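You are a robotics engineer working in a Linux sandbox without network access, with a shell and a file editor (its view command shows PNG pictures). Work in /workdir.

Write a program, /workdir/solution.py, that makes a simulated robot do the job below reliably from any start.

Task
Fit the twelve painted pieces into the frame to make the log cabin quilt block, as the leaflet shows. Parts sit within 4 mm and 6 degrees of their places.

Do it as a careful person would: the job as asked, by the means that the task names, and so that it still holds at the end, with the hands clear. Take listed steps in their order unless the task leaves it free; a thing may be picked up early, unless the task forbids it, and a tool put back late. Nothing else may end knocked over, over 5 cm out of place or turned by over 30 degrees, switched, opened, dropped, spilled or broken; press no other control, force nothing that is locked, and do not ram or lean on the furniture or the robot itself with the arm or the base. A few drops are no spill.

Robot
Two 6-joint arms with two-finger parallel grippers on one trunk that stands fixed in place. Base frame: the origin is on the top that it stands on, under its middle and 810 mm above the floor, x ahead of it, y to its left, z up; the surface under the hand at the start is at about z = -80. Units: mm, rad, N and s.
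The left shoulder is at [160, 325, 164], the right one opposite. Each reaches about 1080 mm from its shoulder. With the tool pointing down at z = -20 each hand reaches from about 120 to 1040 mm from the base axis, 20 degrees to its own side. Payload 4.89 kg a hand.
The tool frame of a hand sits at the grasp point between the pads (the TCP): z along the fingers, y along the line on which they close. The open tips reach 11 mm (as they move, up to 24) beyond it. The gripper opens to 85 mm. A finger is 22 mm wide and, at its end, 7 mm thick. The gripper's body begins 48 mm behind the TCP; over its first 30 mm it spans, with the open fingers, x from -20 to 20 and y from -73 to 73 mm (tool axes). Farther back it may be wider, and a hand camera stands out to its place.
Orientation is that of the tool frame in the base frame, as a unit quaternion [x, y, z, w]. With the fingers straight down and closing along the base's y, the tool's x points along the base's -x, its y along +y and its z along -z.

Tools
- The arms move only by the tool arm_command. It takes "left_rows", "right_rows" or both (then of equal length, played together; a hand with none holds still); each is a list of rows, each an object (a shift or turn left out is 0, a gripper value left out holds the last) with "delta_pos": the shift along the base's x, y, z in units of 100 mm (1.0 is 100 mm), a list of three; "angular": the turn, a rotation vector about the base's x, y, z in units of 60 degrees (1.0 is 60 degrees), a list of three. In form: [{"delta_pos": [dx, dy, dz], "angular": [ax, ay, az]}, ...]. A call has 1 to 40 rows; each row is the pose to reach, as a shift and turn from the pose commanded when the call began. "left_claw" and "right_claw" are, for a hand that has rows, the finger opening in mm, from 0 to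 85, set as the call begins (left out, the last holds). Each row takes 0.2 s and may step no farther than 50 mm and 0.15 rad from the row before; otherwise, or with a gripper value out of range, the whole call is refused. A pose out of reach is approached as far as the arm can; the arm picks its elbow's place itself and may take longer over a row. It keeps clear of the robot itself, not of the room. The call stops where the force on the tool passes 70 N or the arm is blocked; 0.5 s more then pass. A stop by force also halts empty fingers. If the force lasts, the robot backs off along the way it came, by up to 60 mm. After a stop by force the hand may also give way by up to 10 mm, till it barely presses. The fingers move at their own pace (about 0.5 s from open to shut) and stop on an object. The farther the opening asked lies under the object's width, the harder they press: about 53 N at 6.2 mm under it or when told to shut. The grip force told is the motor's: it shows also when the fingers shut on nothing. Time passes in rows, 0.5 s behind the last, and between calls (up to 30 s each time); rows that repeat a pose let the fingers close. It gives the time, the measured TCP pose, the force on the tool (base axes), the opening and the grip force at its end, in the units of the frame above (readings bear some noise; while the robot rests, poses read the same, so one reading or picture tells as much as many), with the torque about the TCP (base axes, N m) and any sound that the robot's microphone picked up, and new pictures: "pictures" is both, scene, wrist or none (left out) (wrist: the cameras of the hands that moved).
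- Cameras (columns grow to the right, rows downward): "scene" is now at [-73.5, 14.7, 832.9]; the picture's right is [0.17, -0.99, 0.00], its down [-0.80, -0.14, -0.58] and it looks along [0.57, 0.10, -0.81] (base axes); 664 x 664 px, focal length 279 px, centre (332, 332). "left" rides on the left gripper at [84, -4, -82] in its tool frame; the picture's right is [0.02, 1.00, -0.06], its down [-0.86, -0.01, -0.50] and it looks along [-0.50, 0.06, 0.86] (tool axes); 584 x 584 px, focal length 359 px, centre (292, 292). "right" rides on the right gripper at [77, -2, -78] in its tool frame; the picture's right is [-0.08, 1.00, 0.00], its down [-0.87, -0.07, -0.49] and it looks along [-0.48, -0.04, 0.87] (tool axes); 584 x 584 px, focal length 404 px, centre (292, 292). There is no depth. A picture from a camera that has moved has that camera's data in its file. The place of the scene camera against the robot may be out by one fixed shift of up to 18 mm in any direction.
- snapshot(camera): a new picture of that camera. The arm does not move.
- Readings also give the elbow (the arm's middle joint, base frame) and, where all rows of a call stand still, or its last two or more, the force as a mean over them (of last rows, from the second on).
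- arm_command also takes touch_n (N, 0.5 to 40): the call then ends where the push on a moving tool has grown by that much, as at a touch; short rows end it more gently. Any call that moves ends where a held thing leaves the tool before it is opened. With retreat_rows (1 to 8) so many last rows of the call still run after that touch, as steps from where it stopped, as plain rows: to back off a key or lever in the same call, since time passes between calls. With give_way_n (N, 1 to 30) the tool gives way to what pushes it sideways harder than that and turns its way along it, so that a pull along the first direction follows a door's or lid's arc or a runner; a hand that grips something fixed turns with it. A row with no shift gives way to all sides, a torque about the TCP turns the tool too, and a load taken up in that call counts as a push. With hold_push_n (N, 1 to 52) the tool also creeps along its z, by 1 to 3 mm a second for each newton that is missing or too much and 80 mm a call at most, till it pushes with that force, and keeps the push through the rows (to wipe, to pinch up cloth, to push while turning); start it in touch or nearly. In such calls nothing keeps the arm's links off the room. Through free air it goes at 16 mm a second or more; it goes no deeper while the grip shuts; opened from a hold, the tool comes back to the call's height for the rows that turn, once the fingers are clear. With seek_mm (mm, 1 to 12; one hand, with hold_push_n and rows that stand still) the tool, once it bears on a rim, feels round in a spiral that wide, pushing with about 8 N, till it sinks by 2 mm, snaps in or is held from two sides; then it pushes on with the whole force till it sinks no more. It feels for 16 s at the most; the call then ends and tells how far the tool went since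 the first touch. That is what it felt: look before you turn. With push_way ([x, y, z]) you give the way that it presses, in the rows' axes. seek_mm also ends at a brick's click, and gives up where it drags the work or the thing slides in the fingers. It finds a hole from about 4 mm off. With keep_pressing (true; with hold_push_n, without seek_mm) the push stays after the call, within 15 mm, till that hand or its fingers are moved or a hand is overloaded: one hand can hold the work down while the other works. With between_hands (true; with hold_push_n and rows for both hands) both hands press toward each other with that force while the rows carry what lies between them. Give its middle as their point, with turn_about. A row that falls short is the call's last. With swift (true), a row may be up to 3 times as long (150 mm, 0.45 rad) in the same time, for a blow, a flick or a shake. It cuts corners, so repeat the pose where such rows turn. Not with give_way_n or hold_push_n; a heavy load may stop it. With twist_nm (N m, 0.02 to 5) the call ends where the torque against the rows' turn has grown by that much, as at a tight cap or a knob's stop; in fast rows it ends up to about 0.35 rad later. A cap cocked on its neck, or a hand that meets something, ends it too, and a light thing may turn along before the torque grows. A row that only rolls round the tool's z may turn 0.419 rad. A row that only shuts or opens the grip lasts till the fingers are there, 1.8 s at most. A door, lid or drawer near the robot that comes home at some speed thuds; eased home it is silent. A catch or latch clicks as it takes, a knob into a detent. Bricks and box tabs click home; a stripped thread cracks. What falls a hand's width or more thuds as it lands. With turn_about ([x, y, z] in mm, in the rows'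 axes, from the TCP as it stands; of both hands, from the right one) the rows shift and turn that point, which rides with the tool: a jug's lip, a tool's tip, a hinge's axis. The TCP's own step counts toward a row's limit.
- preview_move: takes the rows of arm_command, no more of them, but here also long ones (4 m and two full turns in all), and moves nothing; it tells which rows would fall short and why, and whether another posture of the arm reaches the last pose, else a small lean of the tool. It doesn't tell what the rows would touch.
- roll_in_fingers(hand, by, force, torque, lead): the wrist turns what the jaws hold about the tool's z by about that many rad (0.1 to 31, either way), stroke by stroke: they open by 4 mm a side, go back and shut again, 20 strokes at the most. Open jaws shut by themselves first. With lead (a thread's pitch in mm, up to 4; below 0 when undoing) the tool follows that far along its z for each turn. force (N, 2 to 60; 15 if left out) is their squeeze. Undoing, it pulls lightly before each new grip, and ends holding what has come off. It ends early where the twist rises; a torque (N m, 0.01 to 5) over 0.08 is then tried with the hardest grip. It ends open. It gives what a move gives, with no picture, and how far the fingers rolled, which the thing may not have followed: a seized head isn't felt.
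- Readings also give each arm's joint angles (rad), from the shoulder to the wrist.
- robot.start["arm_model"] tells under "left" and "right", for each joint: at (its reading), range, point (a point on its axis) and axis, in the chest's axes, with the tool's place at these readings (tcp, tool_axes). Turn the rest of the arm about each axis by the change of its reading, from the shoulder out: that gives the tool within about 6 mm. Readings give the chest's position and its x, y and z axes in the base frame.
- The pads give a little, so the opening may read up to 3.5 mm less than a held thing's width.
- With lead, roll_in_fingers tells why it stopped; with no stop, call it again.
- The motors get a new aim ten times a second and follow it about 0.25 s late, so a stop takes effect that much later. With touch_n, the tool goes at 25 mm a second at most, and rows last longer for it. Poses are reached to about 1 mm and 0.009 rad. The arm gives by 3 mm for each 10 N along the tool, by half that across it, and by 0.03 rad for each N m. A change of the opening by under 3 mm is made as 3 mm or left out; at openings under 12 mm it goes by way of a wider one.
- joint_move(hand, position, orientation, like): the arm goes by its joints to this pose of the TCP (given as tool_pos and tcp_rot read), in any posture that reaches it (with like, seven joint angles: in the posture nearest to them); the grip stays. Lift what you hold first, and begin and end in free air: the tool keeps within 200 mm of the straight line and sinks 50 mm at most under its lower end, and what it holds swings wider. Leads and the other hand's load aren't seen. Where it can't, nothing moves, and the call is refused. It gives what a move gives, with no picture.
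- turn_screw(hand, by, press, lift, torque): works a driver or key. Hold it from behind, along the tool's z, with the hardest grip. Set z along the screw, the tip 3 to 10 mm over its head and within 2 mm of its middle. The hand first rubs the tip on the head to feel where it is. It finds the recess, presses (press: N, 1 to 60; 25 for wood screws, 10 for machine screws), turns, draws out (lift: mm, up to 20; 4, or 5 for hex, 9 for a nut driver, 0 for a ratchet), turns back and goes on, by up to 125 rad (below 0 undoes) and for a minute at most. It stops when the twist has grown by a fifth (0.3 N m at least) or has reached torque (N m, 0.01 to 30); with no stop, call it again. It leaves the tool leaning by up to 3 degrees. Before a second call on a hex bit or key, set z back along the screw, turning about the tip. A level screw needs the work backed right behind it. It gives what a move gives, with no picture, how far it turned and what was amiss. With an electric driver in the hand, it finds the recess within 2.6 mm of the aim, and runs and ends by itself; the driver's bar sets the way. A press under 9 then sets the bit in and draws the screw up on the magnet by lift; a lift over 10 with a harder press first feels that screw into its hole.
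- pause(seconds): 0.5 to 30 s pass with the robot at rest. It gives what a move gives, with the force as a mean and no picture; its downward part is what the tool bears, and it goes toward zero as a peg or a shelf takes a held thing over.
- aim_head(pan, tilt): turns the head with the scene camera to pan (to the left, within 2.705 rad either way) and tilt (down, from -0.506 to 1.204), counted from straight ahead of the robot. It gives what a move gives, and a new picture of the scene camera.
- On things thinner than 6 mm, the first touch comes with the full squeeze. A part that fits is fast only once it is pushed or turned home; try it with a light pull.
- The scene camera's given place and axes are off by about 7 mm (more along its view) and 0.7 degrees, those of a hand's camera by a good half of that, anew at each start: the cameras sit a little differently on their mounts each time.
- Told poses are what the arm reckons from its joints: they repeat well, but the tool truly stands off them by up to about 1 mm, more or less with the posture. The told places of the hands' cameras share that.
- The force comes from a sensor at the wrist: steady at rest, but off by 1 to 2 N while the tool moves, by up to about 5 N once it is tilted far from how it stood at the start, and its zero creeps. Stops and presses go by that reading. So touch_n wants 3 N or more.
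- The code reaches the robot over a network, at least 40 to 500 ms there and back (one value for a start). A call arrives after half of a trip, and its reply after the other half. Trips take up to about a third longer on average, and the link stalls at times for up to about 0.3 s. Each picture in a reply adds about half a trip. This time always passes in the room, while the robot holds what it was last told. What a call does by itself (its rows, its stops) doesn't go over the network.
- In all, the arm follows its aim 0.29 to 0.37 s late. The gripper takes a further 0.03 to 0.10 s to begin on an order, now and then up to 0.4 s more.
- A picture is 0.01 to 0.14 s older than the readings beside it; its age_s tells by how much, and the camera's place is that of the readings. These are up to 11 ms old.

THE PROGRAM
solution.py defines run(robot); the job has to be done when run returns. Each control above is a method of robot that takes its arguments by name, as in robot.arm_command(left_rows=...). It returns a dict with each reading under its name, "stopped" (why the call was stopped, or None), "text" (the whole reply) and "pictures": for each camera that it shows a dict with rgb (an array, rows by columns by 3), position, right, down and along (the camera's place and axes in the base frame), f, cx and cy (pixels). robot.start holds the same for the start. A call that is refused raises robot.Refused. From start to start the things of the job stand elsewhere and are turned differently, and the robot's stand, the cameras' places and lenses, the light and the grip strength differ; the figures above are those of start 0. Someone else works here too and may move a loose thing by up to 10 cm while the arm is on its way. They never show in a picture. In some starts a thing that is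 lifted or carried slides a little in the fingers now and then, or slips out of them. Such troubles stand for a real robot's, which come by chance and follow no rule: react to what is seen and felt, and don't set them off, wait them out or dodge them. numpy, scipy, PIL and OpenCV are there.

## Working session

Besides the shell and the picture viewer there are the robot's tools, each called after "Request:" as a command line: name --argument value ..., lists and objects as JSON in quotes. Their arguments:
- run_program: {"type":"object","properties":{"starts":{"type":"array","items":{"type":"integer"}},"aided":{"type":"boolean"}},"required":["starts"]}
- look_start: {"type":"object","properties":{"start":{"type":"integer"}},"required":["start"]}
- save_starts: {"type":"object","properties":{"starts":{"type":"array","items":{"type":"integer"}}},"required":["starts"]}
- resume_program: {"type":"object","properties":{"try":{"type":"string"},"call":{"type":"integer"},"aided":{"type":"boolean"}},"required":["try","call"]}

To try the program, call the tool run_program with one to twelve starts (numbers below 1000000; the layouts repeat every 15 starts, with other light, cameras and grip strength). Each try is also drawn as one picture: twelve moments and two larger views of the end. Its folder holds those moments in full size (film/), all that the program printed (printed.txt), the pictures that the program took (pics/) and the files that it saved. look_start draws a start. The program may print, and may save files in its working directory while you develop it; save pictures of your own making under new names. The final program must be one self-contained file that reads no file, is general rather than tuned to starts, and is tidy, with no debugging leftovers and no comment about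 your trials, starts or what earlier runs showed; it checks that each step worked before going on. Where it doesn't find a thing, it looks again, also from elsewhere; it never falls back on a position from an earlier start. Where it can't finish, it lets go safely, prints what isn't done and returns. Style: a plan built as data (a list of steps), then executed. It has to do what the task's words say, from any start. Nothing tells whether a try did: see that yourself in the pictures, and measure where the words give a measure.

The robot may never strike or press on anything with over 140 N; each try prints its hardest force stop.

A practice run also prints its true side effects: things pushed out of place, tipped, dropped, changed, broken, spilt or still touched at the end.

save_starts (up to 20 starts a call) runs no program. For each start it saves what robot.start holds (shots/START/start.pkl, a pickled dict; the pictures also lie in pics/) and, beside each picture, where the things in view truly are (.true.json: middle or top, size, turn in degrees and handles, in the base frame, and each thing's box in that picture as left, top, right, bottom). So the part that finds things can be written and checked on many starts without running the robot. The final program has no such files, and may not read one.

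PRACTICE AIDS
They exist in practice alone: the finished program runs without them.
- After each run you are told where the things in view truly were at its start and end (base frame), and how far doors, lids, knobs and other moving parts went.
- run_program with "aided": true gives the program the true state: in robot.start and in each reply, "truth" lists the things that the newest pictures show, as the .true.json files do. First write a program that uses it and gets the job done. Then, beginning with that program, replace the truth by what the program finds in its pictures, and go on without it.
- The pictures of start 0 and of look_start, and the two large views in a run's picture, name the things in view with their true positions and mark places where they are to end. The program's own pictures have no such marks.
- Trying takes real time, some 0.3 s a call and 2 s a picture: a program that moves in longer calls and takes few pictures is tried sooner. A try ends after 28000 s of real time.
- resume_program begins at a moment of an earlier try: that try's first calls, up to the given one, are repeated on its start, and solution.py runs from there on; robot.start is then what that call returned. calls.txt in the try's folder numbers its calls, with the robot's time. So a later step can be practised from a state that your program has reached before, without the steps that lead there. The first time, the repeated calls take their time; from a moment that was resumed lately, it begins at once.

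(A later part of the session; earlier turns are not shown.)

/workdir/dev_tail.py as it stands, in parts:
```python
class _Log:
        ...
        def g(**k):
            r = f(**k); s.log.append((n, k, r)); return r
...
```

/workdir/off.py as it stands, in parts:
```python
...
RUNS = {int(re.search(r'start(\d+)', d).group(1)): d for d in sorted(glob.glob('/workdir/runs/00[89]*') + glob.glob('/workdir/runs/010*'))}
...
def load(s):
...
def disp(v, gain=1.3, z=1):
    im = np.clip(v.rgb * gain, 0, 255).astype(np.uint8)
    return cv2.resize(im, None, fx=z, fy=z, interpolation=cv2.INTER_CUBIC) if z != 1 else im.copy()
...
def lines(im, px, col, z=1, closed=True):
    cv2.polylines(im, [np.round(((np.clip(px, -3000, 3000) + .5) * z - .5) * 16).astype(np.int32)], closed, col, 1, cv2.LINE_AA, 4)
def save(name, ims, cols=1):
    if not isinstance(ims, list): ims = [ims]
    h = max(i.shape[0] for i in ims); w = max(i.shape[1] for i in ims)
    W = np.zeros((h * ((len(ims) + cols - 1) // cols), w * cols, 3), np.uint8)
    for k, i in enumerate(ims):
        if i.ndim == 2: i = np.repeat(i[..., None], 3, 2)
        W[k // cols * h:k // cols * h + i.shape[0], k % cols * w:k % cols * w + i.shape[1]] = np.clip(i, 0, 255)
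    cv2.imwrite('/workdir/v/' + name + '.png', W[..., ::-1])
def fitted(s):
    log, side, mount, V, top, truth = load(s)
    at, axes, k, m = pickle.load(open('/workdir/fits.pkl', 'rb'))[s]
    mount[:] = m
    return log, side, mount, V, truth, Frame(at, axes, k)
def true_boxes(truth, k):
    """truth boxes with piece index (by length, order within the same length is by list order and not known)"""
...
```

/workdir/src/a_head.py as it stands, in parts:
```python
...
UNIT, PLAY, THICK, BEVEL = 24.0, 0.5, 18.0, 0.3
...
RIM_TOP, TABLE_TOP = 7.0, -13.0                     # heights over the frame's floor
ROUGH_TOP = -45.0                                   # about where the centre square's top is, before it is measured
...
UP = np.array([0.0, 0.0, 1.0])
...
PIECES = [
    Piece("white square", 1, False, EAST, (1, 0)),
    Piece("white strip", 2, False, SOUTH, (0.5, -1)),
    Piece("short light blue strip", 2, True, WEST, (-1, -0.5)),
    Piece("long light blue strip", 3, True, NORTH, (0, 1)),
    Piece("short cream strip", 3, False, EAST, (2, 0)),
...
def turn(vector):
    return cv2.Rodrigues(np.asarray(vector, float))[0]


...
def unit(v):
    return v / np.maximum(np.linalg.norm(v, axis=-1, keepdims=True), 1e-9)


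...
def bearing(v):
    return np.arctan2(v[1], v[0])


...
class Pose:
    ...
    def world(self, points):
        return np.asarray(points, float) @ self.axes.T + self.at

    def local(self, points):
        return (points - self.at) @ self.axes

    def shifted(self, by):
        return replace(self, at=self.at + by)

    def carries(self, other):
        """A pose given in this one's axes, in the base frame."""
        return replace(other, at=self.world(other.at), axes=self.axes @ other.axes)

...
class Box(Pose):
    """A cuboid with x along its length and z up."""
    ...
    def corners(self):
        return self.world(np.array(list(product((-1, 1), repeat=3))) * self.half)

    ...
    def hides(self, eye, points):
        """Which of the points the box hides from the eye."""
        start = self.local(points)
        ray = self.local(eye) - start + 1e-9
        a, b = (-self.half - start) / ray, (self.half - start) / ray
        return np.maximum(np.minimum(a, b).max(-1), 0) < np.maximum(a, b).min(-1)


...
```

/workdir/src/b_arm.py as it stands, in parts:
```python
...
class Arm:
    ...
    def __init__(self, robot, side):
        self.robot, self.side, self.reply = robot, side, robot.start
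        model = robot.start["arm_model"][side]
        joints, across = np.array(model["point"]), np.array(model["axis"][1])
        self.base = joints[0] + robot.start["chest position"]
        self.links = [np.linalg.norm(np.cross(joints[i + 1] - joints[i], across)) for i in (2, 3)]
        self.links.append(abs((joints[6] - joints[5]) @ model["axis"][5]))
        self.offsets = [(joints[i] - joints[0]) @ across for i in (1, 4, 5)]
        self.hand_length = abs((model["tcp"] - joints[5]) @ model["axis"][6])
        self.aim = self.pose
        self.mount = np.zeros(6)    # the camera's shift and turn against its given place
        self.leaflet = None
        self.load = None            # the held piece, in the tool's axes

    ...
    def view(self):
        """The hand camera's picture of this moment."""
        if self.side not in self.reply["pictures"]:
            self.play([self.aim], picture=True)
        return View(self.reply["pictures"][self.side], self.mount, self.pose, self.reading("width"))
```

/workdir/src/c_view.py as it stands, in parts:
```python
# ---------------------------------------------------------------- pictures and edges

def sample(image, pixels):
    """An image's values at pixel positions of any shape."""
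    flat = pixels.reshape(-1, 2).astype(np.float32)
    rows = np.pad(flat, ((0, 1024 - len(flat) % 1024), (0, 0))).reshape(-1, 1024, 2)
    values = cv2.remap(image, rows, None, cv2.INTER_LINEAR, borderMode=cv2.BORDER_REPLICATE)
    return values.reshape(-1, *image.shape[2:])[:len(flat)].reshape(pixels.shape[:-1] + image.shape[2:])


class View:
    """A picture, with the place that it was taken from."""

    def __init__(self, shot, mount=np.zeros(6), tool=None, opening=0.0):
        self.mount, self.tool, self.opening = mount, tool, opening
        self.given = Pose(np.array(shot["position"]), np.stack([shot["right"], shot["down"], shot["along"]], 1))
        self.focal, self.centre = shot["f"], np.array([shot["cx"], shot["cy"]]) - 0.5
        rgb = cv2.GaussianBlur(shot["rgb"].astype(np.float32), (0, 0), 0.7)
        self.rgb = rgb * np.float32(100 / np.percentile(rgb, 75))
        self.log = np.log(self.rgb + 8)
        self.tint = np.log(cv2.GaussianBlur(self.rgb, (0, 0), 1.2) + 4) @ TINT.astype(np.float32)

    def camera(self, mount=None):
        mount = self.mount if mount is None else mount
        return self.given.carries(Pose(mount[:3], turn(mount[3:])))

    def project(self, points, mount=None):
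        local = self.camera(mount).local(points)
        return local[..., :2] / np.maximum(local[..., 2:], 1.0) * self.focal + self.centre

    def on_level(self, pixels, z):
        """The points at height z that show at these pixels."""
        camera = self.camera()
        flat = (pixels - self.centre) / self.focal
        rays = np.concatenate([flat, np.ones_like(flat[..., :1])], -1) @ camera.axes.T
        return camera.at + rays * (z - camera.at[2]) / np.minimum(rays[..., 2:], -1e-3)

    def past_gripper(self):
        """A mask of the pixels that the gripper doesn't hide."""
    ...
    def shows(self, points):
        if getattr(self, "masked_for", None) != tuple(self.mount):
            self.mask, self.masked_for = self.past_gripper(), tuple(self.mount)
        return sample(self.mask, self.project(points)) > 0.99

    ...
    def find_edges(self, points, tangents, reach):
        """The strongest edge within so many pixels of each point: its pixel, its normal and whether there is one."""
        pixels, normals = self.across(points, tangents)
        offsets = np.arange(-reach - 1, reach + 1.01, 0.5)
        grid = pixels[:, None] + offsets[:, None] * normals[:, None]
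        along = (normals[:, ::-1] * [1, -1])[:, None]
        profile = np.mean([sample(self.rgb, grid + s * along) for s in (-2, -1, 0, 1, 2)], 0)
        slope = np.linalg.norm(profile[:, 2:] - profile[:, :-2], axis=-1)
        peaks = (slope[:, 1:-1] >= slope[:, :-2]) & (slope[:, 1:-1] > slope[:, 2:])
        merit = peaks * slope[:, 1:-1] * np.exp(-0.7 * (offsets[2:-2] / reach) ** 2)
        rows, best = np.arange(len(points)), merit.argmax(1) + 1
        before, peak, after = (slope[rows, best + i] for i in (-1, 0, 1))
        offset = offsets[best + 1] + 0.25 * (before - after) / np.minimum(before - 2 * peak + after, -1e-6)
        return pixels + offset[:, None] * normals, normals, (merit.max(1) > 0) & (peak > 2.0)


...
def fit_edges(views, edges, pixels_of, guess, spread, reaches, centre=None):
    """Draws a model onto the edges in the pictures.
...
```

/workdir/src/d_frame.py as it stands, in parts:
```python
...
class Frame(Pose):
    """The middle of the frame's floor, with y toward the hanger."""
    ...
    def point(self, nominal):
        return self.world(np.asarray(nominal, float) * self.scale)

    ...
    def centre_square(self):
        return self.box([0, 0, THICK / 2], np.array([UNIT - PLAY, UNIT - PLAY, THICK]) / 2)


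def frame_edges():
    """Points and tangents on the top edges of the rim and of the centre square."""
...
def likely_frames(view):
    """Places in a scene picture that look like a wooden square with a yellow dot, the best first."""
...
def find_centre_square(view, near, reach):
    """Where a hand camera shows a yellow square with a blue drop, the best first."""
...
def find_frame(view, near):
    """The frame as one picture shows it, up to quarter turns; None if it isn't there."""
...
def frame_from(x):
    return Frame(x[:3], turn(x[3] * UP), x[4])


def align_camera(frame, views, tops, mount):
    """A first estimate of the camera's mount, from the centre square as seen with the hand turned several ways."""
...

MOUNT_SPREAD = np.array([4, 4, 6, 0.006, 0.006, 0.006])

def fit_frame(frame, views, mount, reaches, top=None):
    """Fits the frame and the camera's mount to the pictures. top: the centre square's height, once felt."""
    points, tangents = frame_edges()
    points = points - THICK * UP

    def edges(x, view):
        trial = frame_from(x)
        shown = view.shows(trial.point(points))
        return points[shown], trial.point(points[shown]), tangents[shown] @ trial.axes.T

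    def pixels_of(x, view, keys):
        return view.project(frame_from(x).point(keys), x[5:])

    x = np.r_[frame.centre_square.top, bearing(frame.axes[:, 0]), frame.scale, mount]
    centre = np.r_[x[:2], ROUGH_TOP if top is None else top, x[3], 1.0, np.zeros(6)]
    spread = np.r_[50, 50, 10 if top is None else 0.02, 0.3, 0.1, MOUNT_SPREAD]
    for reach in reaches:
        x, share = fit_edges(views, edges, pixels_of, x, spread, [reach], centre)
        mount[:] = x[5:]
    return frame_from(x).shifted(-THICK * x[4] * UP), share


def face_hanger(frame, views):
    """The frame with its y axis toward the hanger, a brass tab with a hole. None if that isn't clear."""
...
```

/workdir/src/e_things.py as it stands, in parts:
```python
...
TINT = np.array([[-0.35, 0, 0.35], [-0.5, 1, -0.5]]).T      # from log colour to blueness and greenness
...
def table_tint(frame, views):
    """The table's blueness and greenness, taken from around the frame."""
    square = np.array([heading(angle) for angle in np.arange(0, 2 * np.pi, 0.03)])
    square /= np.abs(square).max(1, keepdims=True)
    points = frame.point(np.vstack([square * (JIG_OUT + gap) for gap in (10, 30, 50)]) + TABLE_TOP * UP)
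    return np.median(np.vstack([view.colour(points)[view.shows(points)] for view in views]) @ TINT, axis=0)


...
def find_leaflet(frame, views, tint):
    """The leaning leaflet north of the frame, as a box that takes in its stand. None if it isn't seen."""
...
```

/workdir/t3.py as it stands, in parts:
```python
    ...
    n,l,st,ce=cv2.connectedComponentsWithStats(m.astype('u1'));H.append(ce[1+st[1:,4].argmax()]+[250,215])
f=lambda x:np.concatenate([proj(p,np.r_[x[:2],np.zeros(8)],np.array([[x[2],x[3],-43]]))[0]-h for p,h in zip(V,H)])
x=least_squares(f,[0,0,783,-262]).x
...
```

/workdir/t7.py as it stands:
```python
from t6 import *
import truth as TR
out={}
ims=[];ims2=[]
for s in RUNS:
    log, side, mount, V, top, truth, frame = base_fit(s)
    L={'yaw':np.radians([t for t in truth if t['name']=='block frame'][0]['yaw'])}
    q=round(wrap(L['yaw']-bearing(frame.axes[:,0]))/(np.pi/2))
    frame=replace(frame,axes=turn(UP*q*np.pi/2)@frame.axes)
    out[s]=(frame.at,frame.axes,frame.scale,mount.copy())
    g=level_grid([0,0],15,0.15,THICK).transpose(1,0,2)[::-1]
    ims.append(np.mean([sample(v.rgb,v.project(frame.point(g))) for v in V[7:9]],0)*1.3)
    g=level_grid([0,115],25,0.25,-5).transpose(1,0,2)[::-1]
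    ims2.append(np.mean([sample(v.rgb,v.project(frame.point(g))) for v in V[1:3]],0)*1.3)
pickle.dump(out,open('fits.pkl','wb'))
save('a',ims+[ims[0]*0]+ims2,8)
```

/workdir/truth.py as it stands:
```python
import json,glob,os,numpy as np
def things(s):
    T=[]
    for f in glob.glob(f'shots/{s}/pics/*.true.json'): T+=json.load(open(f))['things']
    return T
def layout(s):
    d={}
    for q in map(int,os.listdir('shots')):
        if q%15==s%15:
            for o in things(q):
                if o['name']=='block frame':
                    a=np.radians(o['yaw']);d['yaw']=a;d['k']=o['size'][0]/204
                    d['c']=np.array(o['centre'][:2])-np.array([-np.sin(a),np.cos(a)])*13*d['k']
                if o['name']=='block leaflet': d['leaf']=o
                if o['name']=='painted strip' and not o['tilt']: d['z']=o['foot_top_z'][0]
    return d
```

View /workdir/v/a.png

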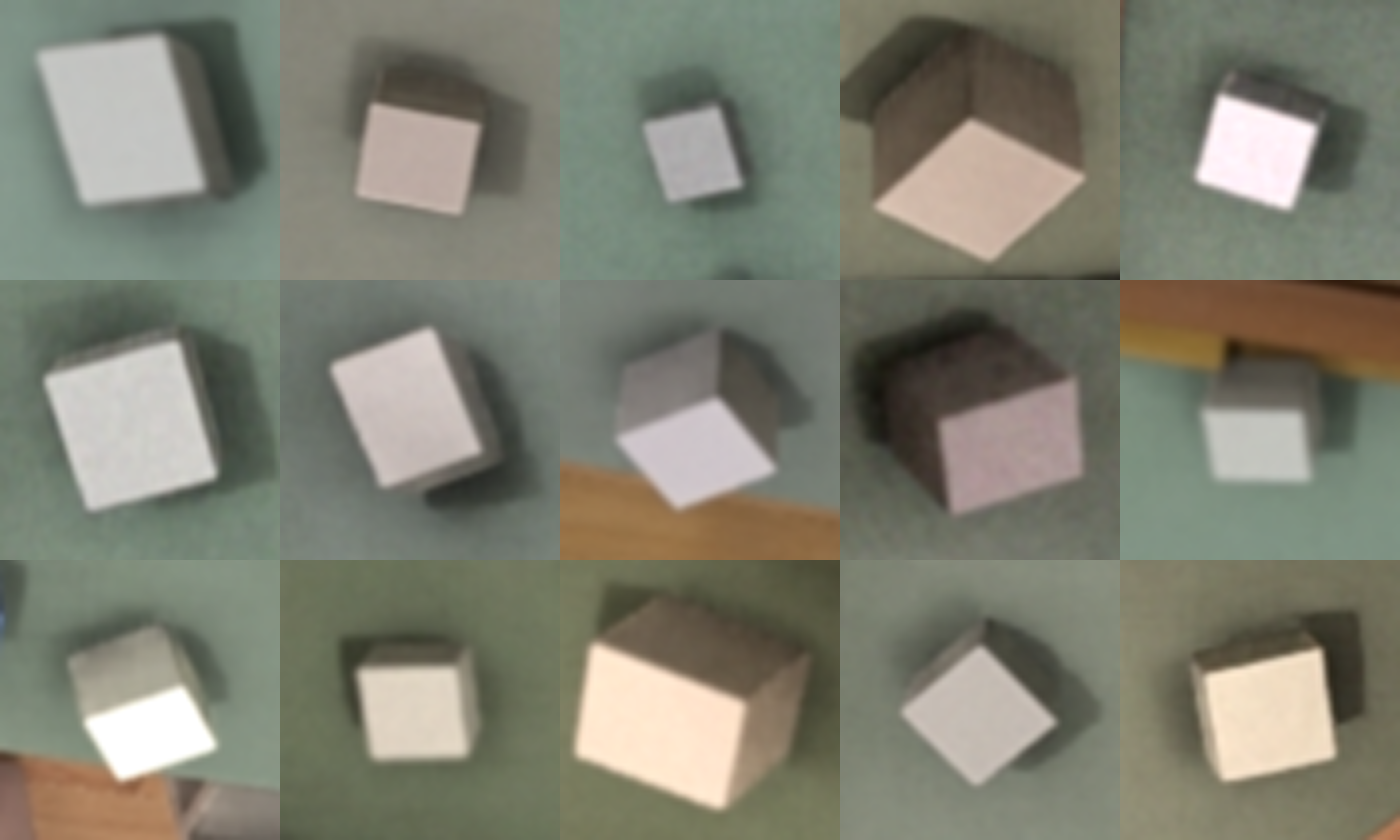

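```bash
cd /workdir && python3 - <<'EOF'
s=open('/workdir/src/c_view.py').read()
s=s.replace("""def sample(image, pixels):""","""TINT = np.float32([[-0.35, 0, 0.35], [-0.5, 1, -0.5]]).T                    # from log colour to blueness and greenness
VIVID = np.float32([[0.58, 0.58, 0.58], [-1.6, 0, 1.6], [-1.2, 2.4, -1.2]]).T     # stresses hue, which has less grain


def sample(image, pixels):""")
s=s.replace("""@ TINT.astype(np.float32)
""","""@ TINT
        self.vivid = self.rgb @ VIVID
        self.grain = np.median(np.linalg.norm(np.diff(cv2.blur(self.vivid, (1, 5)), axis=1), axis=-1))
""")
s=s.replace("sample(self.rgb, grid + s * along)","sample(self.vivid, grid + s * along)").replace("(peak > 2.0)","(peak > 2.5 * self.grain)")
open('/workdir/src/c_view.py','w').write(s)
s=open('/workdir/src/e_things.py').read()
import re
s=re.sub(r"TINT = .*\n","",s,1)
s+='''

def piece_half(units, scale, on_side=False):
    half = np.array([UNIT * units - PLAY, UNIT - PLAY, THICK]) * scale / 2
    return half[[0, 2, 1]] if on_side else half


def box_edges(box, view, others=()):
    """The points in view on a box's upper and lower edges, in its own axes, with their tangents and edge numbers."""
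    eye = view.camera().at
    points, tangents, numbers = [], [], []
    for number, (axis, sign, level) in enumerate(product((0, 1), (-1, 1), (1, -1))):
        if level > 0 or sign * box.local(eye)[axis] > box.half[axis]:
            count = int(np.sqrt(box.half[1 - axis]) * (2.2 if level > 0 else 1.1))
            row = np.full((count, 3), float(level))
            row[:, axis], row[:, 1 - axis] = sign, np.linspace(-1, 1, count) * (1 - 3.5 / box.half[1 - axis])
            points.append(row * (box.half - BEVEL))
            tangents += [np.eye(3)[1 - axis]] * count
            numbers += [number] * count
    points = np.vstack(points)
    shown = view.shows(box.world(points))
    for other in others:
        shown &= ~other.hides(eye, box.world(points))
    return points[shown], np.array(tangents)[shown], np.array(numbers)[shown]


def fit_box(box, views, spread, reaches, others=()):
    """Fits a box to its edges. spread: how far it may shift along and turn about its own axes."""
    def moved(x):
        return box.carries(Box(x[:3], turn(x[3:]), box.half))

    def edges(x, view):
        trial = moved(x)
        points, tangents, _ = box_edges(trial, view, others)
        return points, trial.world(points), tangents @ trial.axes.T

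    x, _ = fit_edges(views, edges, lambda x, view, keys: view.project(moved(x).world(keys)), np.zeros(6), spread, reaches)
    return moved(x)


def support(box, view, others=()):
    """For a box's two ends and two flanks, the share of the outline that lies on an edge; NaN where it is hidden."""
    points, tangents, numbers = box_edges(box, view, others)
    shares = np.full(8, np.nan)
    if len(points):
        pixels, _, good = view.find_edges(box.world(points), tangents @ box.axes.T, 2.5)
        good &= np.linalg.norm(pixels - view.project(box.world(points)), axis=1) < 1.2
        counts = np.bincount(numbers, minlength=8)
        shares = np.where(counts >= 3, np.bincount(numbers, good, 8) / np.maximum(counts, 1), np.nan)
    return np.fmax(shares[::2], 0.8 * shares[1::2])


def paint_of(tints):
    """From tints against the table's: True for blue paint, False for light paint, None for anything else."""
    blueness, greenness = np.median(tints, axis=0)
    if np.percentile(tints[:, 0], 15) > 0.055 and greenness < -0.05:
        return True
    even = np.percentile(np.linalg.norm(tints - [blueness, greenness], axis=1), 85) < 0.035
    if even and -0.135 < blueness < 0.05 and np.hypot(blueness, greenness) > 0.033 and -0.22 < greenness < 0.03:
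        return False
    return None


def paint_on(box, view, tint):
    points = box.world(np.array(list(product(np.linspace(-0.75, 0.75, 12), (-0.5, 0, 0.5), [1]))) * box.half)
    points = points[view.shows(points)]
    return paint_of(sample(view.tint, view.project(points)) - tint) if len(points) > 3 else None


def patches(view, tint):
    """The outlines of the evenly coloured patches in a picture that may be paint."""
    def slope(image):
        return np.sqrt(sum(cv2.Sobel(image, -1, dx, 1 - dx) ** 2 for dx in (0, 1)).sum(-1))

    shading, hue = slope(cv2.GaussianBlur(view.log @ VIVID, (0, 0), 1.0)), slope(view.tint)
    masks = [shading < level * np.median(shading) for level in (3.5, 2, 6)] + [hue < 2.5 * np.median(hue)]
    masks.append(cv2.erode(view.tint[..., 0], np.ones((5, 5))) > tint[0] + 0.06)
    for mask in masks:
        _, labels, stats, _ = cv2.connectedComponentsWithStats(np.uint8(mask * view.past_gripper()), connectivity=4)
        for label in np.flatnonzero((stats[1:, 4] > 60) & (stats[1:, 4] < 60000)) + 1:
            left, top, width, height = stats[label, :4]
            window = np.s_[top - 2:top + height + 2, left - 2:left + width + 2]
            patch = labels[window] == label
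            if paint_of(view.tint[window][patch] - tint) is not None:
                patch = cv2.dilate(np.uint8(patch), cv2.getStructuringElement(cv2.MORPH_ELLIPSE, (5, 5)))
                yield cv2.findContours(patch, cv2.RETR_EXTERNAL, cv2.CHAIN_APPROX_SIMPLE)[0][0][:, 0] + [left - 2, top - 2]


def guess_boxes(view, outline, frame):
    """Boxes that a patch may be the top of, with or without the faces toward the camera."""
    eye = view.camera().at
    for foot, on_side in product((TABLE_TOP, -5, 3, THICK), (False, True)):
        half = piece_half(1, frame.scale, on_side)
        flat = np.float32(view.on_level(outline, frame.level(foot) + 2 * half[2])[:, :2])
        middle, size, angle = cv2.minAreaRect(flat)
        top = np.array([*middle, frame.level(foot) + 2 * half[2]])
        if cv2.contourArea(flat) < 0.72 * np.prod(size) or np.abs(frame.local(top)).max() > 520:
            return
        for quarter in (0, 1):
            axes = turn(UP * np.radians(angle + 90 * quarter))
            ray = (top - eye) @ axes
            flanks = 2 * half[2] * np.abs(ray[:2] / ray[2])
            for units in range(1, 8):
                half = piece_half(units, frame.scale, on_side)
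                spare = np.roll(size, quarter) - 2 * half[:2]
                slack = 3 + 0.03 * half[:2]
                if (spare > -slack).all() and (spare < flanks + slack).all() and flanks.max() < 40:
                    yield Box(top + axes @ [*(np.sign(ray[:2]) * np.maximum(spare, 0) / 2), -half[2]], axes, half), units, foot


def find_pieces(view, frame, tint, leaflet):
    """The pieces that one picture shows whole, as {piece: (merit, box)}."""
    kinds = {(piece.units, piece.blue): piece for piece in PIECES}
    found = []
    for outline in patches(view, tint):
        for box, units, foot in guess_boxes(view, outline, frame):
            known = [merit for merit, _, other in found if other.hides(view.camera().at, box.top - 60 * unit(view.camera().at - box.top))]
            if max(known, default=0) > 0.93 or leaflet.hides(view.camera().at, box.top):
                break
            spread = [4, 4, 1, 0.01, 0.01, 0.1] if foot == TABLE_TOP else [5, 5, 4, 0.05, 0.08, 0.1]
            box = fit_box(box, [view], spread, [4, 2.5, 1.5])
            shares, piece = support(box, view), kinds.get((units, paint_on(box, view, tint)))
            if piece and shares.min() > 0.5 and shares.mean() > 0.75:
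                found.append((shares.mean() - 0.08 * (foot != TABLE_TOP), piece, box))
    best = {}
    for merit, piece, box in sorted(found, key=lambda entry: -entry[0]):
        behind = box.top - 60 * unit(view.camera().at - box.top)
        if piece not in best and not any(other.hides(view.camera().at, behind) for _, other in best.values()):
            best[piece] = merit, box
    return best
'''
open('/workdir/src/e_things.py','w').write(s)
EOF
cat >> off.py <<'EOF'
def draw_box(im, v, b, col, z=1, label=None):
    q = np.array([[-1,-1,1],[1,-1,1],[1,1,1],[-1,1,1]])
    lines(im, v.project(b.world(q * b.half)), col, z)
    if label: cv2.putText(im, label, tuple((v.project(b.top) * z).astype(int)), 0, .4, (255,255,0), 1)
EOF
cat > t13.py <<'EOF'
from off import *
import time
ims=[]
for s in list(map(int,sys.argv[1:])) or list(RUNS):
    log, side, mount, V, truth, frame = fitted(s)
    tint=table_tint(frame,V[:7]); leaf=find_leaflet(frame,V[:7],tint)
    tb=true_boxes(truth,frame.scale)
    t0=time.time();vis=hit=0;bad=[];seen=np.zeros(12,int);errs=[]
    for iv,v in enumerate(V):
        F=find_pieces(v,frame,tint,leaf)
        got=set()
        for p,(m,b) in F.items():
            j=np.argmin([np.linalg.norm(b.at-q[1].at) for q in tb]);n,q,t=tb[j]
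            e=np.linalg.norm(b.at-q.at)
            if n!=p.units or e>7 or not np.allclose(b.half,q.half):
                bad.append((iv,p.units,p.blue,round(float(m),2),round(e)))
                im=disp(v);draw_box(im,v,b,(255,0,0));im=cv2.getRectSubPix(im,(190,190),tuple(v.project(b.at)));cv2.putText(im,f'{s}/{iv} {m:.2f} e{e:.0f}',(2,12),0,.4,(255,255,0));ims.append(im)
            else: got.add(j);seen[j]+=iv<7;errs.append(e)
        for j,(n,q,t) in enumerate(tb):
            r=q.at-v.camera().at
            if v.shows(q.corners()).all() and np.linalg.norm(r[:2])<-r[2]*1.2:
                vis+=1;hit+=j in got
                if j not in got:
                    im=disp(v);im=cv2.getRectSubPix(im,(190,190),tuple(v.project(q.at)));cv2.putText(im,f'{s}/{iv} miss',(2,12),0,.4,(0,255,255));ims.append(im)
    print(s,hit,'/',vis,seen,'err',np.round(np.percentile(errs,[50,95]),1),bad,round((time.time()-t0)/12,2))
save('a',ims[:70],10)
EOF
python3 t13.py
```

```text
0 44 / 44 [6 5 5 1 0 2 3 4 3 5 1 5] err [1.4 2.2] [(4, 5, False, 0.9, 6), (9, 1, False, 0.77, 338)] 0.53
6 48 / 49 [5 6 6 4 2 4 2 1 3 2 3 3] err [1.3 2.2] [(9, 2, False, 0.81, 26)] 0.51
16 40 / 43 [2 3 3 2 4 5 4 3 3 2 3 1] err [2.8 4.7] [(1, 6, False, 0.92, 19), (1, 6, True, 0.86, 16), (3, 1, False, 0.88, 6), (3, 3, True, 0.7, 40), (10, 6, True, 0.92, 12), (10, 6, False, 0.84, 11)] 0.57
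17 31 / 33 [4 1 2 2 4 1 2 4 2 1 2 4] err [0.8 1.1] [(0, 2, True, 0.88, 110), (4, 4, True, 0.93, 11), (4, 6, True, 0.87, 7)] 0.49
18 48 / 48 [5 3 5 5 6 3 3 3 5 2 3 3] err [0.8 1.4] [(4, 4, True, 0.95, 9), (4, 5, True, 0.88, 20), (11, 1, False, 0.92, 159)] 0.61
19 43 / 45 [5 1 5 4 3 4 1 2 5 2 0 4] err [0.8 1.4] [(4, 3, False, 0.95, 11), (4, 6, True, 0.87, 70), (4, 4, True, 0.82, 63), (4, 4, False, 0.8, 48)] 0.58
20 43 / 43 [3 4 4 1 6 4 2 2 3 1 3 5] err [1.  1.6] [(2, 2, False, 0.92, 11), (4, 1, False, 0.77, 72), (6, 2, False, 0.92, 406), (9, 1, False, 0.95, 141)] 0.6
22 57 / 57 [6 2 7 3 5 4 4 3 4 5 3 5] err [1.  1.4] [(4, 5, True, 0.73, 65), (9, 1, False, 0.8, 20), (10, 1, False, 0.83, 35)] 0.54
23 47 / 48 [5 4 5 2 4 3 5 4 4 3 3 4] err [0.8 1.4] [(11, 1, False, 0.81, 206)] 0.51
24 47 / 48 [5 5 5 5 6 3 3 2 3 1 2 3] err [1.4 2.5] [(2, 1, False, 0.95, 2), (4, 4, True, 0.95, 10), (5, 2, True, 0.72, 171)] 0.65
25 43 / 43 [4 3 5 4 5 4 2 1 4 1 4 3] err [1.3 1.8] [(8, 3, True, 0.8, 33), (9, 2, False, 0.83, 56), (9, 4, True, 0.75, 11)] 0.63
26 41 / 41 [4 3 6 5 4 3 1 4 4 2 0 3] err [0.8 0.9] [(2, 5, False, 0.84, 197), (4, 6, True, 0.95, 10), (5, 2, True, 0.9, 126), (6, 2, False, 0.92, 335)] 0.75
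27 51 / 58 [5 3 7 3 6 5 3 4 4 3 1 2] err [1.  1.7] [(0, 6, True, 0.85, 58), (3, 3, True, 0.92, 7), (4, 3, True, 0.95, 2), (5, 1, False, 0.93, 113), (9, 3, True, 0.88, 18)] 0.69
28 42 / 43 [5 3 6 1 2 4 3 4 3 1 2 4] err [0.5 1. ] [(4, 2, False, 0.95, 7), (9, 5, False, 0.85, 49)] 0.67
29 54 / 54 [4 3 5 2 5 5 5 3 3 1 5 6] err [0.7 1.1] [(2, 1, False, 0.92, 68), (3, 2, False, 0.88, 116), (4, 5, False, 0.88, 78)] 0.6<stdin>:16: DeprecationWarning: 'count' is passed as positional argument
```

View /workdir/v/a.png

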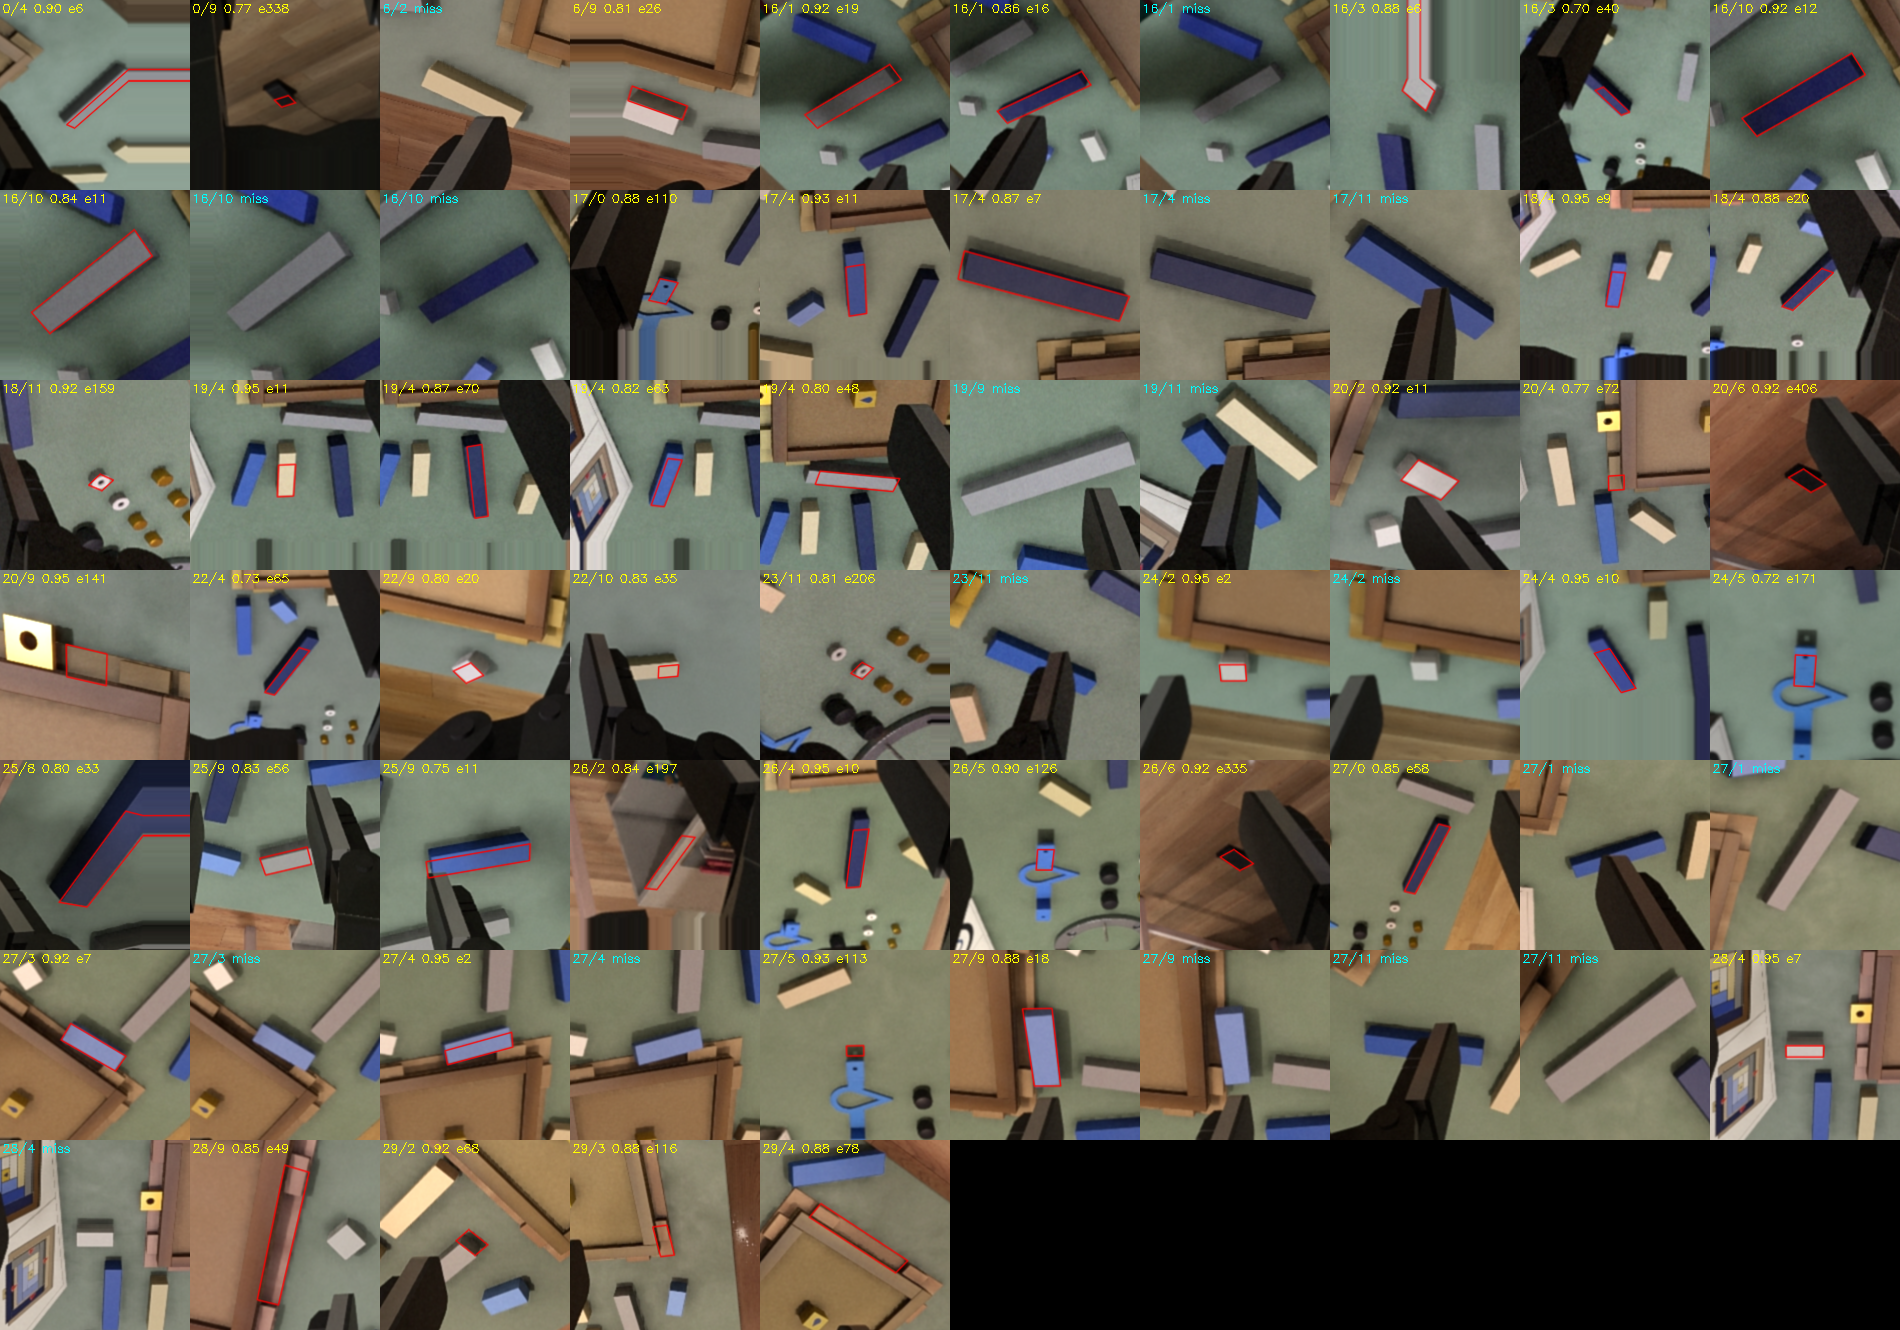

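```bash
cd /workdir && cat > t14.py <<'EOF'
from off import *
for s in map(int,sys.argv[1:]):
    log, side, mount, V, truth, frame = fitted(s)
    tb=[b for n,b,t in true_boxes(truth,frame.scale) if t==0]
    print(s,'table from frame',frame.level(TABLE_TOP),'truth',[t for t in truth if t['name']=='block frame'][0],truth[1]['foot_top_z'],frame.point([0,13,0]),np.degrees(bearing(frame.axes[:,0])), log[0][2]['chest axes'])
    for b in tb:
        vs=[v for v in V if v.shows(b.corners()).all()]
        f=fit_box(b,vs,[5,5,5,.05,.05,.05],[6,4,3,2])
        print('  ',frame.local(b.at).round()[:2],f.at-b.at,round(f.tilt,3),np.array([np.nanmean(support(f,v)) for v in vs]))
EOF
python3 t14.py 16 24
```

```text
16 table from frame -78.32887420833883 truth {'name': 'block frame', 'centre': [757.0, 466.0, -61.0], 'size': [200.0, 226.0, 27.0], 'yaw': -139.0, 'tilt': 0, 'foot_top_z': [-75.0, -48.0]} [-79.0, -61.0] [759.95 466.26 -65.53] -138.65530239023312 [[1.0, 0.0003, 0.0], [-0.0003, 1.0, 0.0], [0.0, 0.0, 1.0]]
   [325.  -9.] [ 2.91 -0.3  -2.81] 0.004 [1. 1. 1.]
   [202. 139.] [ 3.02  0.27 -0.87] 0.005 [1. 1. 1. 1.]
   [-274.  172.] [3.5  0.75 0.68] 0.009 [1. 1. 1. 1.]
   [305. 122.] [ 2.4   0.42 -0.43] 0.007 [1. 1. 1.]
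   [-155.   -5.] [2.61 0.88 0.85] 0.015 [1.   0.54 1.   1.   1.  ]
   [  57. -153.] [ 2.36  0.94 -1.23] 0.003 [1. 1. 1. 1. 1.]
   [ 195. -137.] [ 2.16  1.01 -2.68] 0.011 [1. 1. 1. 1.]
   [-242.  105.] [2.75 0.77 0.73] 0.001 [1. 1. 1. 1.]
   [-245. -156.] [ 2.97  0.9  -0.07] 0.003 [1. 1.]
   [233. -66.] [ 2.86  0.52 -1.4 ] 0.018 [0.75 1.   1.   0.79 1.  ]
   [217.  28.] [2.21 0.35 0.58] 0.006 [1.   1.   1.   0.75]
   [-288.   -1.] [2.83 0.65 0.58] 0.01 [0.99]
24 table from frame -70.49741321402698 truth {'name': 'block frame', 'centre': [739.0, -324.0, -53.0], 'size': [208.0, 234.0, 27.0], 'yaw': 175.0, 'tilt': 0, 'foot_top_z': [-66.0, -39.0]} [-70.0, -52.0] [ 738.58 -325.33  -57.2 ] 175.43568104625945 [[1.0, 0.0, 0.0], [0.0, 1.0, 0.0], [0.0, 0.0, 1.0]]
   [177.  76.] [-0.7  -0.87 -0.03] 0.009 [1. 1. 1. 1. 1. 1. 1.]
   [  57. -161.] [-1.14 -1.03 -0.07] 0.017 [1. 1. 1. 1. 1. 1.]
   [176. -30.] [-0.94 -1.18 -0.22] 0.012 [1. 1. 1. 1. 1. 1.]
   [-177.   66.] [-0.36 -1.25 -0.09] 0.021 [1. 1. 1. 1. 1. 1. 1.]
   [ -5. 172.] [-0.04 -1.43  0.12] 0.024 [1. 1. 1. 1. 1.]
   [ 191. -121.] [-0.96 -1.47 -0.47] 0.006 [1.   0.98 1.  ]
   [-267.  135.] [-0.35 -0.34  0.07] 0.004 [0.99 1.   0.96]
   [-265.  -95.] [ 0.23 -0.92 -1.38] 0.011 [0.96 1.   1.   1.  ]
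   [340. -33.] [-1.31 -0.29 -2.78] 0.01 [1.]
   [305. 147.] [-0.87 -0.75 -0.5 ] 0.002 [1. 1.]
   [-296.    6.] [-0.51 -0.32  0.77] 0.016 [0.97 1.   0.99]
```

```bash
cd /workdir && python3 - <<'EOF'
def sub(f,a,b):
    s=open(f).read(); assert a in s,(f,a); open(f,'w').write(s.replace(a,b))
sub('src/c_view.py',"""        return self.given.carries(Pose(mount[:3], turn(mount[3:])))
""","""        camera = self.given.carries(Pose(mount[:3], turn(mount[3:6])))
        if self.tool is None:
            return camera
        return Pose(self.tool.at, turn([*mount[6:], 0])).carries(camera.shifted(-self.tool.at))
""")
sub('src/c_view.py',"np.zeros(6), tool","np.zeros(8), tool")
sub('src/b_arm.py',"self.mount = np.zeros(6)    # the camera's shift and turn against its given place","self.mount = np.zeros(8)    # the camera's shift and turn against its given place, and the hand's tilt")
sub('src/d_frame.py',"0.006, 0.006, 0.006])","0.007, 0.007, 0.007, 0.003, 0.003])")
sub('src/d_frame.py',"1.0, np.zeros(6)]","1.0, np.zeros(8)]")
sub('off.py',"np.zeros(6)","np.zeros(8)")
EOF
cat > t6.py <<'EOF'
from off import *
def base_fit(s):
    log, side, mount, V, top, truth = load(s)
    near = likely_frames(View(log[0][2]['pictures']['scene']))[0]; near[2] = ROUGH_TOP
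    frame = find_frame(V[0], near)
    tops = [find_centre_square(v, frame.centre_square.top, 60)[0] for v in V[:3]]
    frame = align_camera(frame, V[:3], tops, mount)
    frame, sh = fit_frame(frame, V[:3], mount, [6,5,4,3,2])
    frame, sh = fit_frame(frame, V[:7], mount, [5,4,3,2])
    frame, sh = fit_frame(frame, V, mount, [7,5,4,3,2], top)
    return log, side, mount, V, top, truth, frame
if __name__=='__main__':
  for s in RUNS:
    log, side, mount, V, top, truth, frame = base_fit(s)
    frame=face_hanger(frame,V[:3])
    P,T = frame_edges()
    X=[]
    for v in V:
        def fr(x): return Frame(frame.at+x[:3], turn(x[3]*UP)@frame.axes, frame.scale)
        def edges(x,view):
            t=fr(x); sh=view.shows(t.point(P)); return P[sh], t.point(P[sh]), T[sh]@t.axes.T
        x,sh=fit_edges([v],edges,lambda x,v,k:v.project(fr(x).point(k)),np.zeros(4),[3,3,3,.02],[6,5,4,3,2,1.5])
        X.append(x*[1,1,1,1e3])
    X=np.array(X);t=[t for t in truth if t['name']=='block frame'][0]
    print(s,(frame.point([0,13,0])-t['centre'])[:2],round(frame.scale*204-t['size'][0],1),mount*[1,1,1,1e3,1e3,1e3,1e3,1e3],'rms',np.sqrt((X**2).mean(0)),'close',np.abs(X[7:9]).max(0))
EOF
python3 t6.py; python3 t7.py
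```

```text
0 [-0.33 -1.67] -0.1 [ 2.48  0.13  0.21  7.56 -3.   -0.42 -0.44 -0.45] rms [0.22 0.11 0.52 3.96] close [0.03 0.05 0.16 0.68]
6 [-0.49 -0.44] 0.4 [-2.27 -2.15 -2.11  2.34  3.55  0.63 -1.81 -2.26] rms [0.25 0.41 0.47 1.18] close [0.11 0.05 0.07 0.83]
16 [1.57 0.29] 1.6 [  0.38   0.7   -3.91  -2.22   3.6  -10.42   0.67   7.14] rms [0.65 0.23 0.97 0.96] close [0.17 0.16 0.46 1.04]
17 [-0.54  0.42] 0.9 [-3.47 -2.02 -7.17 -6.66  7.72  2.99  2.43  0.81] rms [0.22 0.32 0.41 1.15] close [0.13 0.22 0.37 0.7 ]
18 [-0.22  0.26] 0.7 [ 0.28  1.4   1.57 -1.23 -2.23  0.29  1.85 -0.55] rms [0.21 0.19 0.27 1.88] close [0.09 0.06 0.15 0.31]
19 [-0.22 -0.73] 0.3 [-2.84  1.58  8.11 -1.81 -2.55 -0.35  1.28  2.29] rms [0.22 0.24 0.39 1.37] close [0.16 0.27 0.27 0.71]
20 [0.17 0.78] 0.4 [ -7.41   2.56 -10.4    2.98  -1.87  -2.01  -0.    -0.1 ] rms [0.19 0.44 0.59 1.15] close [0.06 0.06 0.07 0.71]
22 [0.5  0.73] 0.5 [-0.19  2.46  3.79 -1.68 -4.98 -0.85  1.34  1.35] rms [0.17 0.24 0.42 1.85] close [0.06 0.05 0.09 0.31]
23 [ 0.29 -0.43] 0.8 [-1.06  1.26 -2.91 -0.27  0.62  1.32 -0.04 -1.15] rms [0.19 0.25 0.39 1.42] close [0.06 0.03 0.06 0.83]
24 [-0.03 -0.41] 0.6 [-0.37  1.7   1.23 -0.87  2.79  6.72  3.1  -2.01] rms [0.19 0.4  0.75 2.04] close [0.05 0.07 0.14 0.39]
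25 [-0.54  0.82] 0.4 [ 0.58  3.73 -5.81  2.54  3.36 -3.81 -0.05  0.39] rms [0.35 0.29 0.3  1.6 ] close [0.07 0.08 0.17 0.16]
26 [-0.32  0.23] 0.3 [  1.49   0.37   2.03   3.37  -1.5  -11.29   1.47  -0.16] rms [0.19 0.38 0.53 2.32] close [0.03 0.07 0.01 0.97]
27 [0.6  0.21] 1.1 [ 2.95 -0.84  8.27  1.   -4.07  0.47 -0.49  0.65] rms [0.17 0.28 0.5  1.2 ] close [0.05 0.06 0.17 0.64]
28 [-0.34 -0.23] 0.3 [-2.94  4.92 -4.03  7.41  3.65  6.33  0.43  0.07] rms [0.26 0.39 0.67 0.9 ] close [0.06 0.06 0.07 0.26]
29 [-0.41  0.16] 0.9 [ 0.67  1.8   9.49  7.66  4.36  3.62 -1.24 -0.64] rms [0.44 0.29 0.62 0.87] close [0.03 0.05 0.02 0.66]
```

```bash
cd /workdir && cat >> off.py <<'EOF'
def true_k(truth, k0):
    ks = np.arange(k0 - .02, k0 + .02, .0001); ok = np.ones(len(ks), bool)
    for t in truth:
        if t['name'].startswith('painted'):
            n = round(t['size'][0] / k0 / 24); nom = [24 * n - .5, 23.5, 18]
        elif t['name'] == 'block frame': nom = [204, 230]
        else: continue
        for a, b in zip(nom, t['size']): ok &= np.abs(a * ks - b) <= .51
    return ks[ok].mean(), np.ptp(ks[ok]) / 2
EOF
cat > t15.py <<'EOF'
from off import *
P,T=frame_edges(); P=P-THICK*UP
N=np.cross(T,UP); g=np.r_[[0]*96,[1]*96,[2]*32]
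A=[]
for s in RUNS:
    log, side, mount, V, truth, frame = fitted(s)
    k,dk=true_k(truth,frame.scale)
    def pts(x,i): return frame_from(x).point(P[i]+N[i]*x[13+g[i]][:,None]+UP*(x[16]*(g[i]<2))[:,None])
    def edges(x,v):
        i=np.arange(len(P)); w=pts(x,i); sh=v.shows(w); return i[sh],w[sh],T[sh]@frame_from(x).axes.T
    x=np.r_[frame.centre_square.top,bearing(frame.axes[:,0]),k,mount,0.2,0.2,0,0]
    x,sh=fit_edges(V,edges,lambda x,v,i:v.project(pts(x,i),x[5:13]),x,np.r_[5,5,.02,.1,1e-6,MOUNT_SPREAD,1,1,1,1],[2.5,2,1.5,1.5])
    mount[:]=x[5:13]
    R=[]
    for n,b,t in true_boxes(truth,k):
        vs=[v for v in V if v.shows(b.corners()).all() and np.linalg.norm(v.camera().at-b.at)<380]
        if t or len(vs)<3: continue
        b=fit_box(b,vs,[5,5,5,.05,.05,.05],[6,4,3,2])
        r=[[] for _ in range(8)]
        for v in vs:
            p,tn,num=box_edges(b,v); px,nm,good=v.find_edges(b.world(p),tn@b.axes.T,2)
            out=np.eye(3)[num//4]*np.where(num//2%2,1,-1)[:,None]
            d=((px-v.project(b.world(p)))*nm).sum(1)/((v.project(b.world(p+out))-v.project(b.world(p)))*nm).sum(1)
            for i in range(8): r[i]+=list(d[good&(num==i)])
        R.append([np.median(q) if q else np.nan for q in r])
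    R=np.nanmedian(np.array(R).reshape(-1,2,2,2),axis=(0,2)).ravel()
    print(s,round(k,4),round(dk,4),x[13:],R);A.append(np.r_[x[13:],R])
print(np.nanmedian(A,0))
EOF
python3 t15.py 2>&1 | grep -v -i warn
```

```text
  return np.nanmean(a, axis, out=out, keepdims=keepdims)
0 0.9295 0.0006 [ 0.02  0.33  0.01 -0.1 ] [ 0.06 -0.1   0.09 -0.06]
6 0.9257 0.001 [ 0.2   0.36 -0.1   0.29] [-0.1  -0.06 -0.13 -0.3 ]
16 0.9825 0.0004 [ 0.41  0.65 -0.02  0.17] [nan nan nan nan]
17 1.0644 0.0013 [ 0.2   0.36 -0.12  0.3 ] [nan nan nan nan]
18 0.9314 0.0011 [ 0.36  0.42 -0.02 -0.13] [-0.07 -0.09  0.    0.04]
19 0.9831 0.0002 [ 0.26  0.37 -0.09  0.14] [-0.2  -0.03 -0.11 -0.08]
20 1.053 0.0007 [ 0.16  0.33 -0.09  0.24] [nan nan nan nan]
22 1.0187 0.0008 [0.23 0.36 0.03 0.09] [-0.01 -0.19  0.03 -0.22]
23 0.9813 0.0008 [ 0.25  0.37 -0.02  0.  ] [nan nan nan nan]
24 1.0187 0.0008 [0.26 0.39 0.07 0.22] [nan nan nan nan]
25 0.9315 0.0011 [ 0.12  0.29 -0.12  0.26] [nan nan nan nan]
26 1.023 0.0009 [0.21 0.27 0.02 0.23] [ 0.1  -0.33 -0.   -0.73]
27 1.0307 0.0008 [ 0.31  0.39 -0.02  0.13] [ 0.03 -0.26  0.01 -0.11]
28 0.9785 0.0005 [ 0.28  0.36 -0.09  0.24] [-0.03 -0.12 -0.03  0.42]
29 1.0042 0.0017 [ 0.42  0.53 -0.07  0.12] [-0.06  0.03 -0.08 -0.42]
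[ 0.25  0.36 -0.02  0.17 -0.03 -0.1  -0.   -0.11]
```

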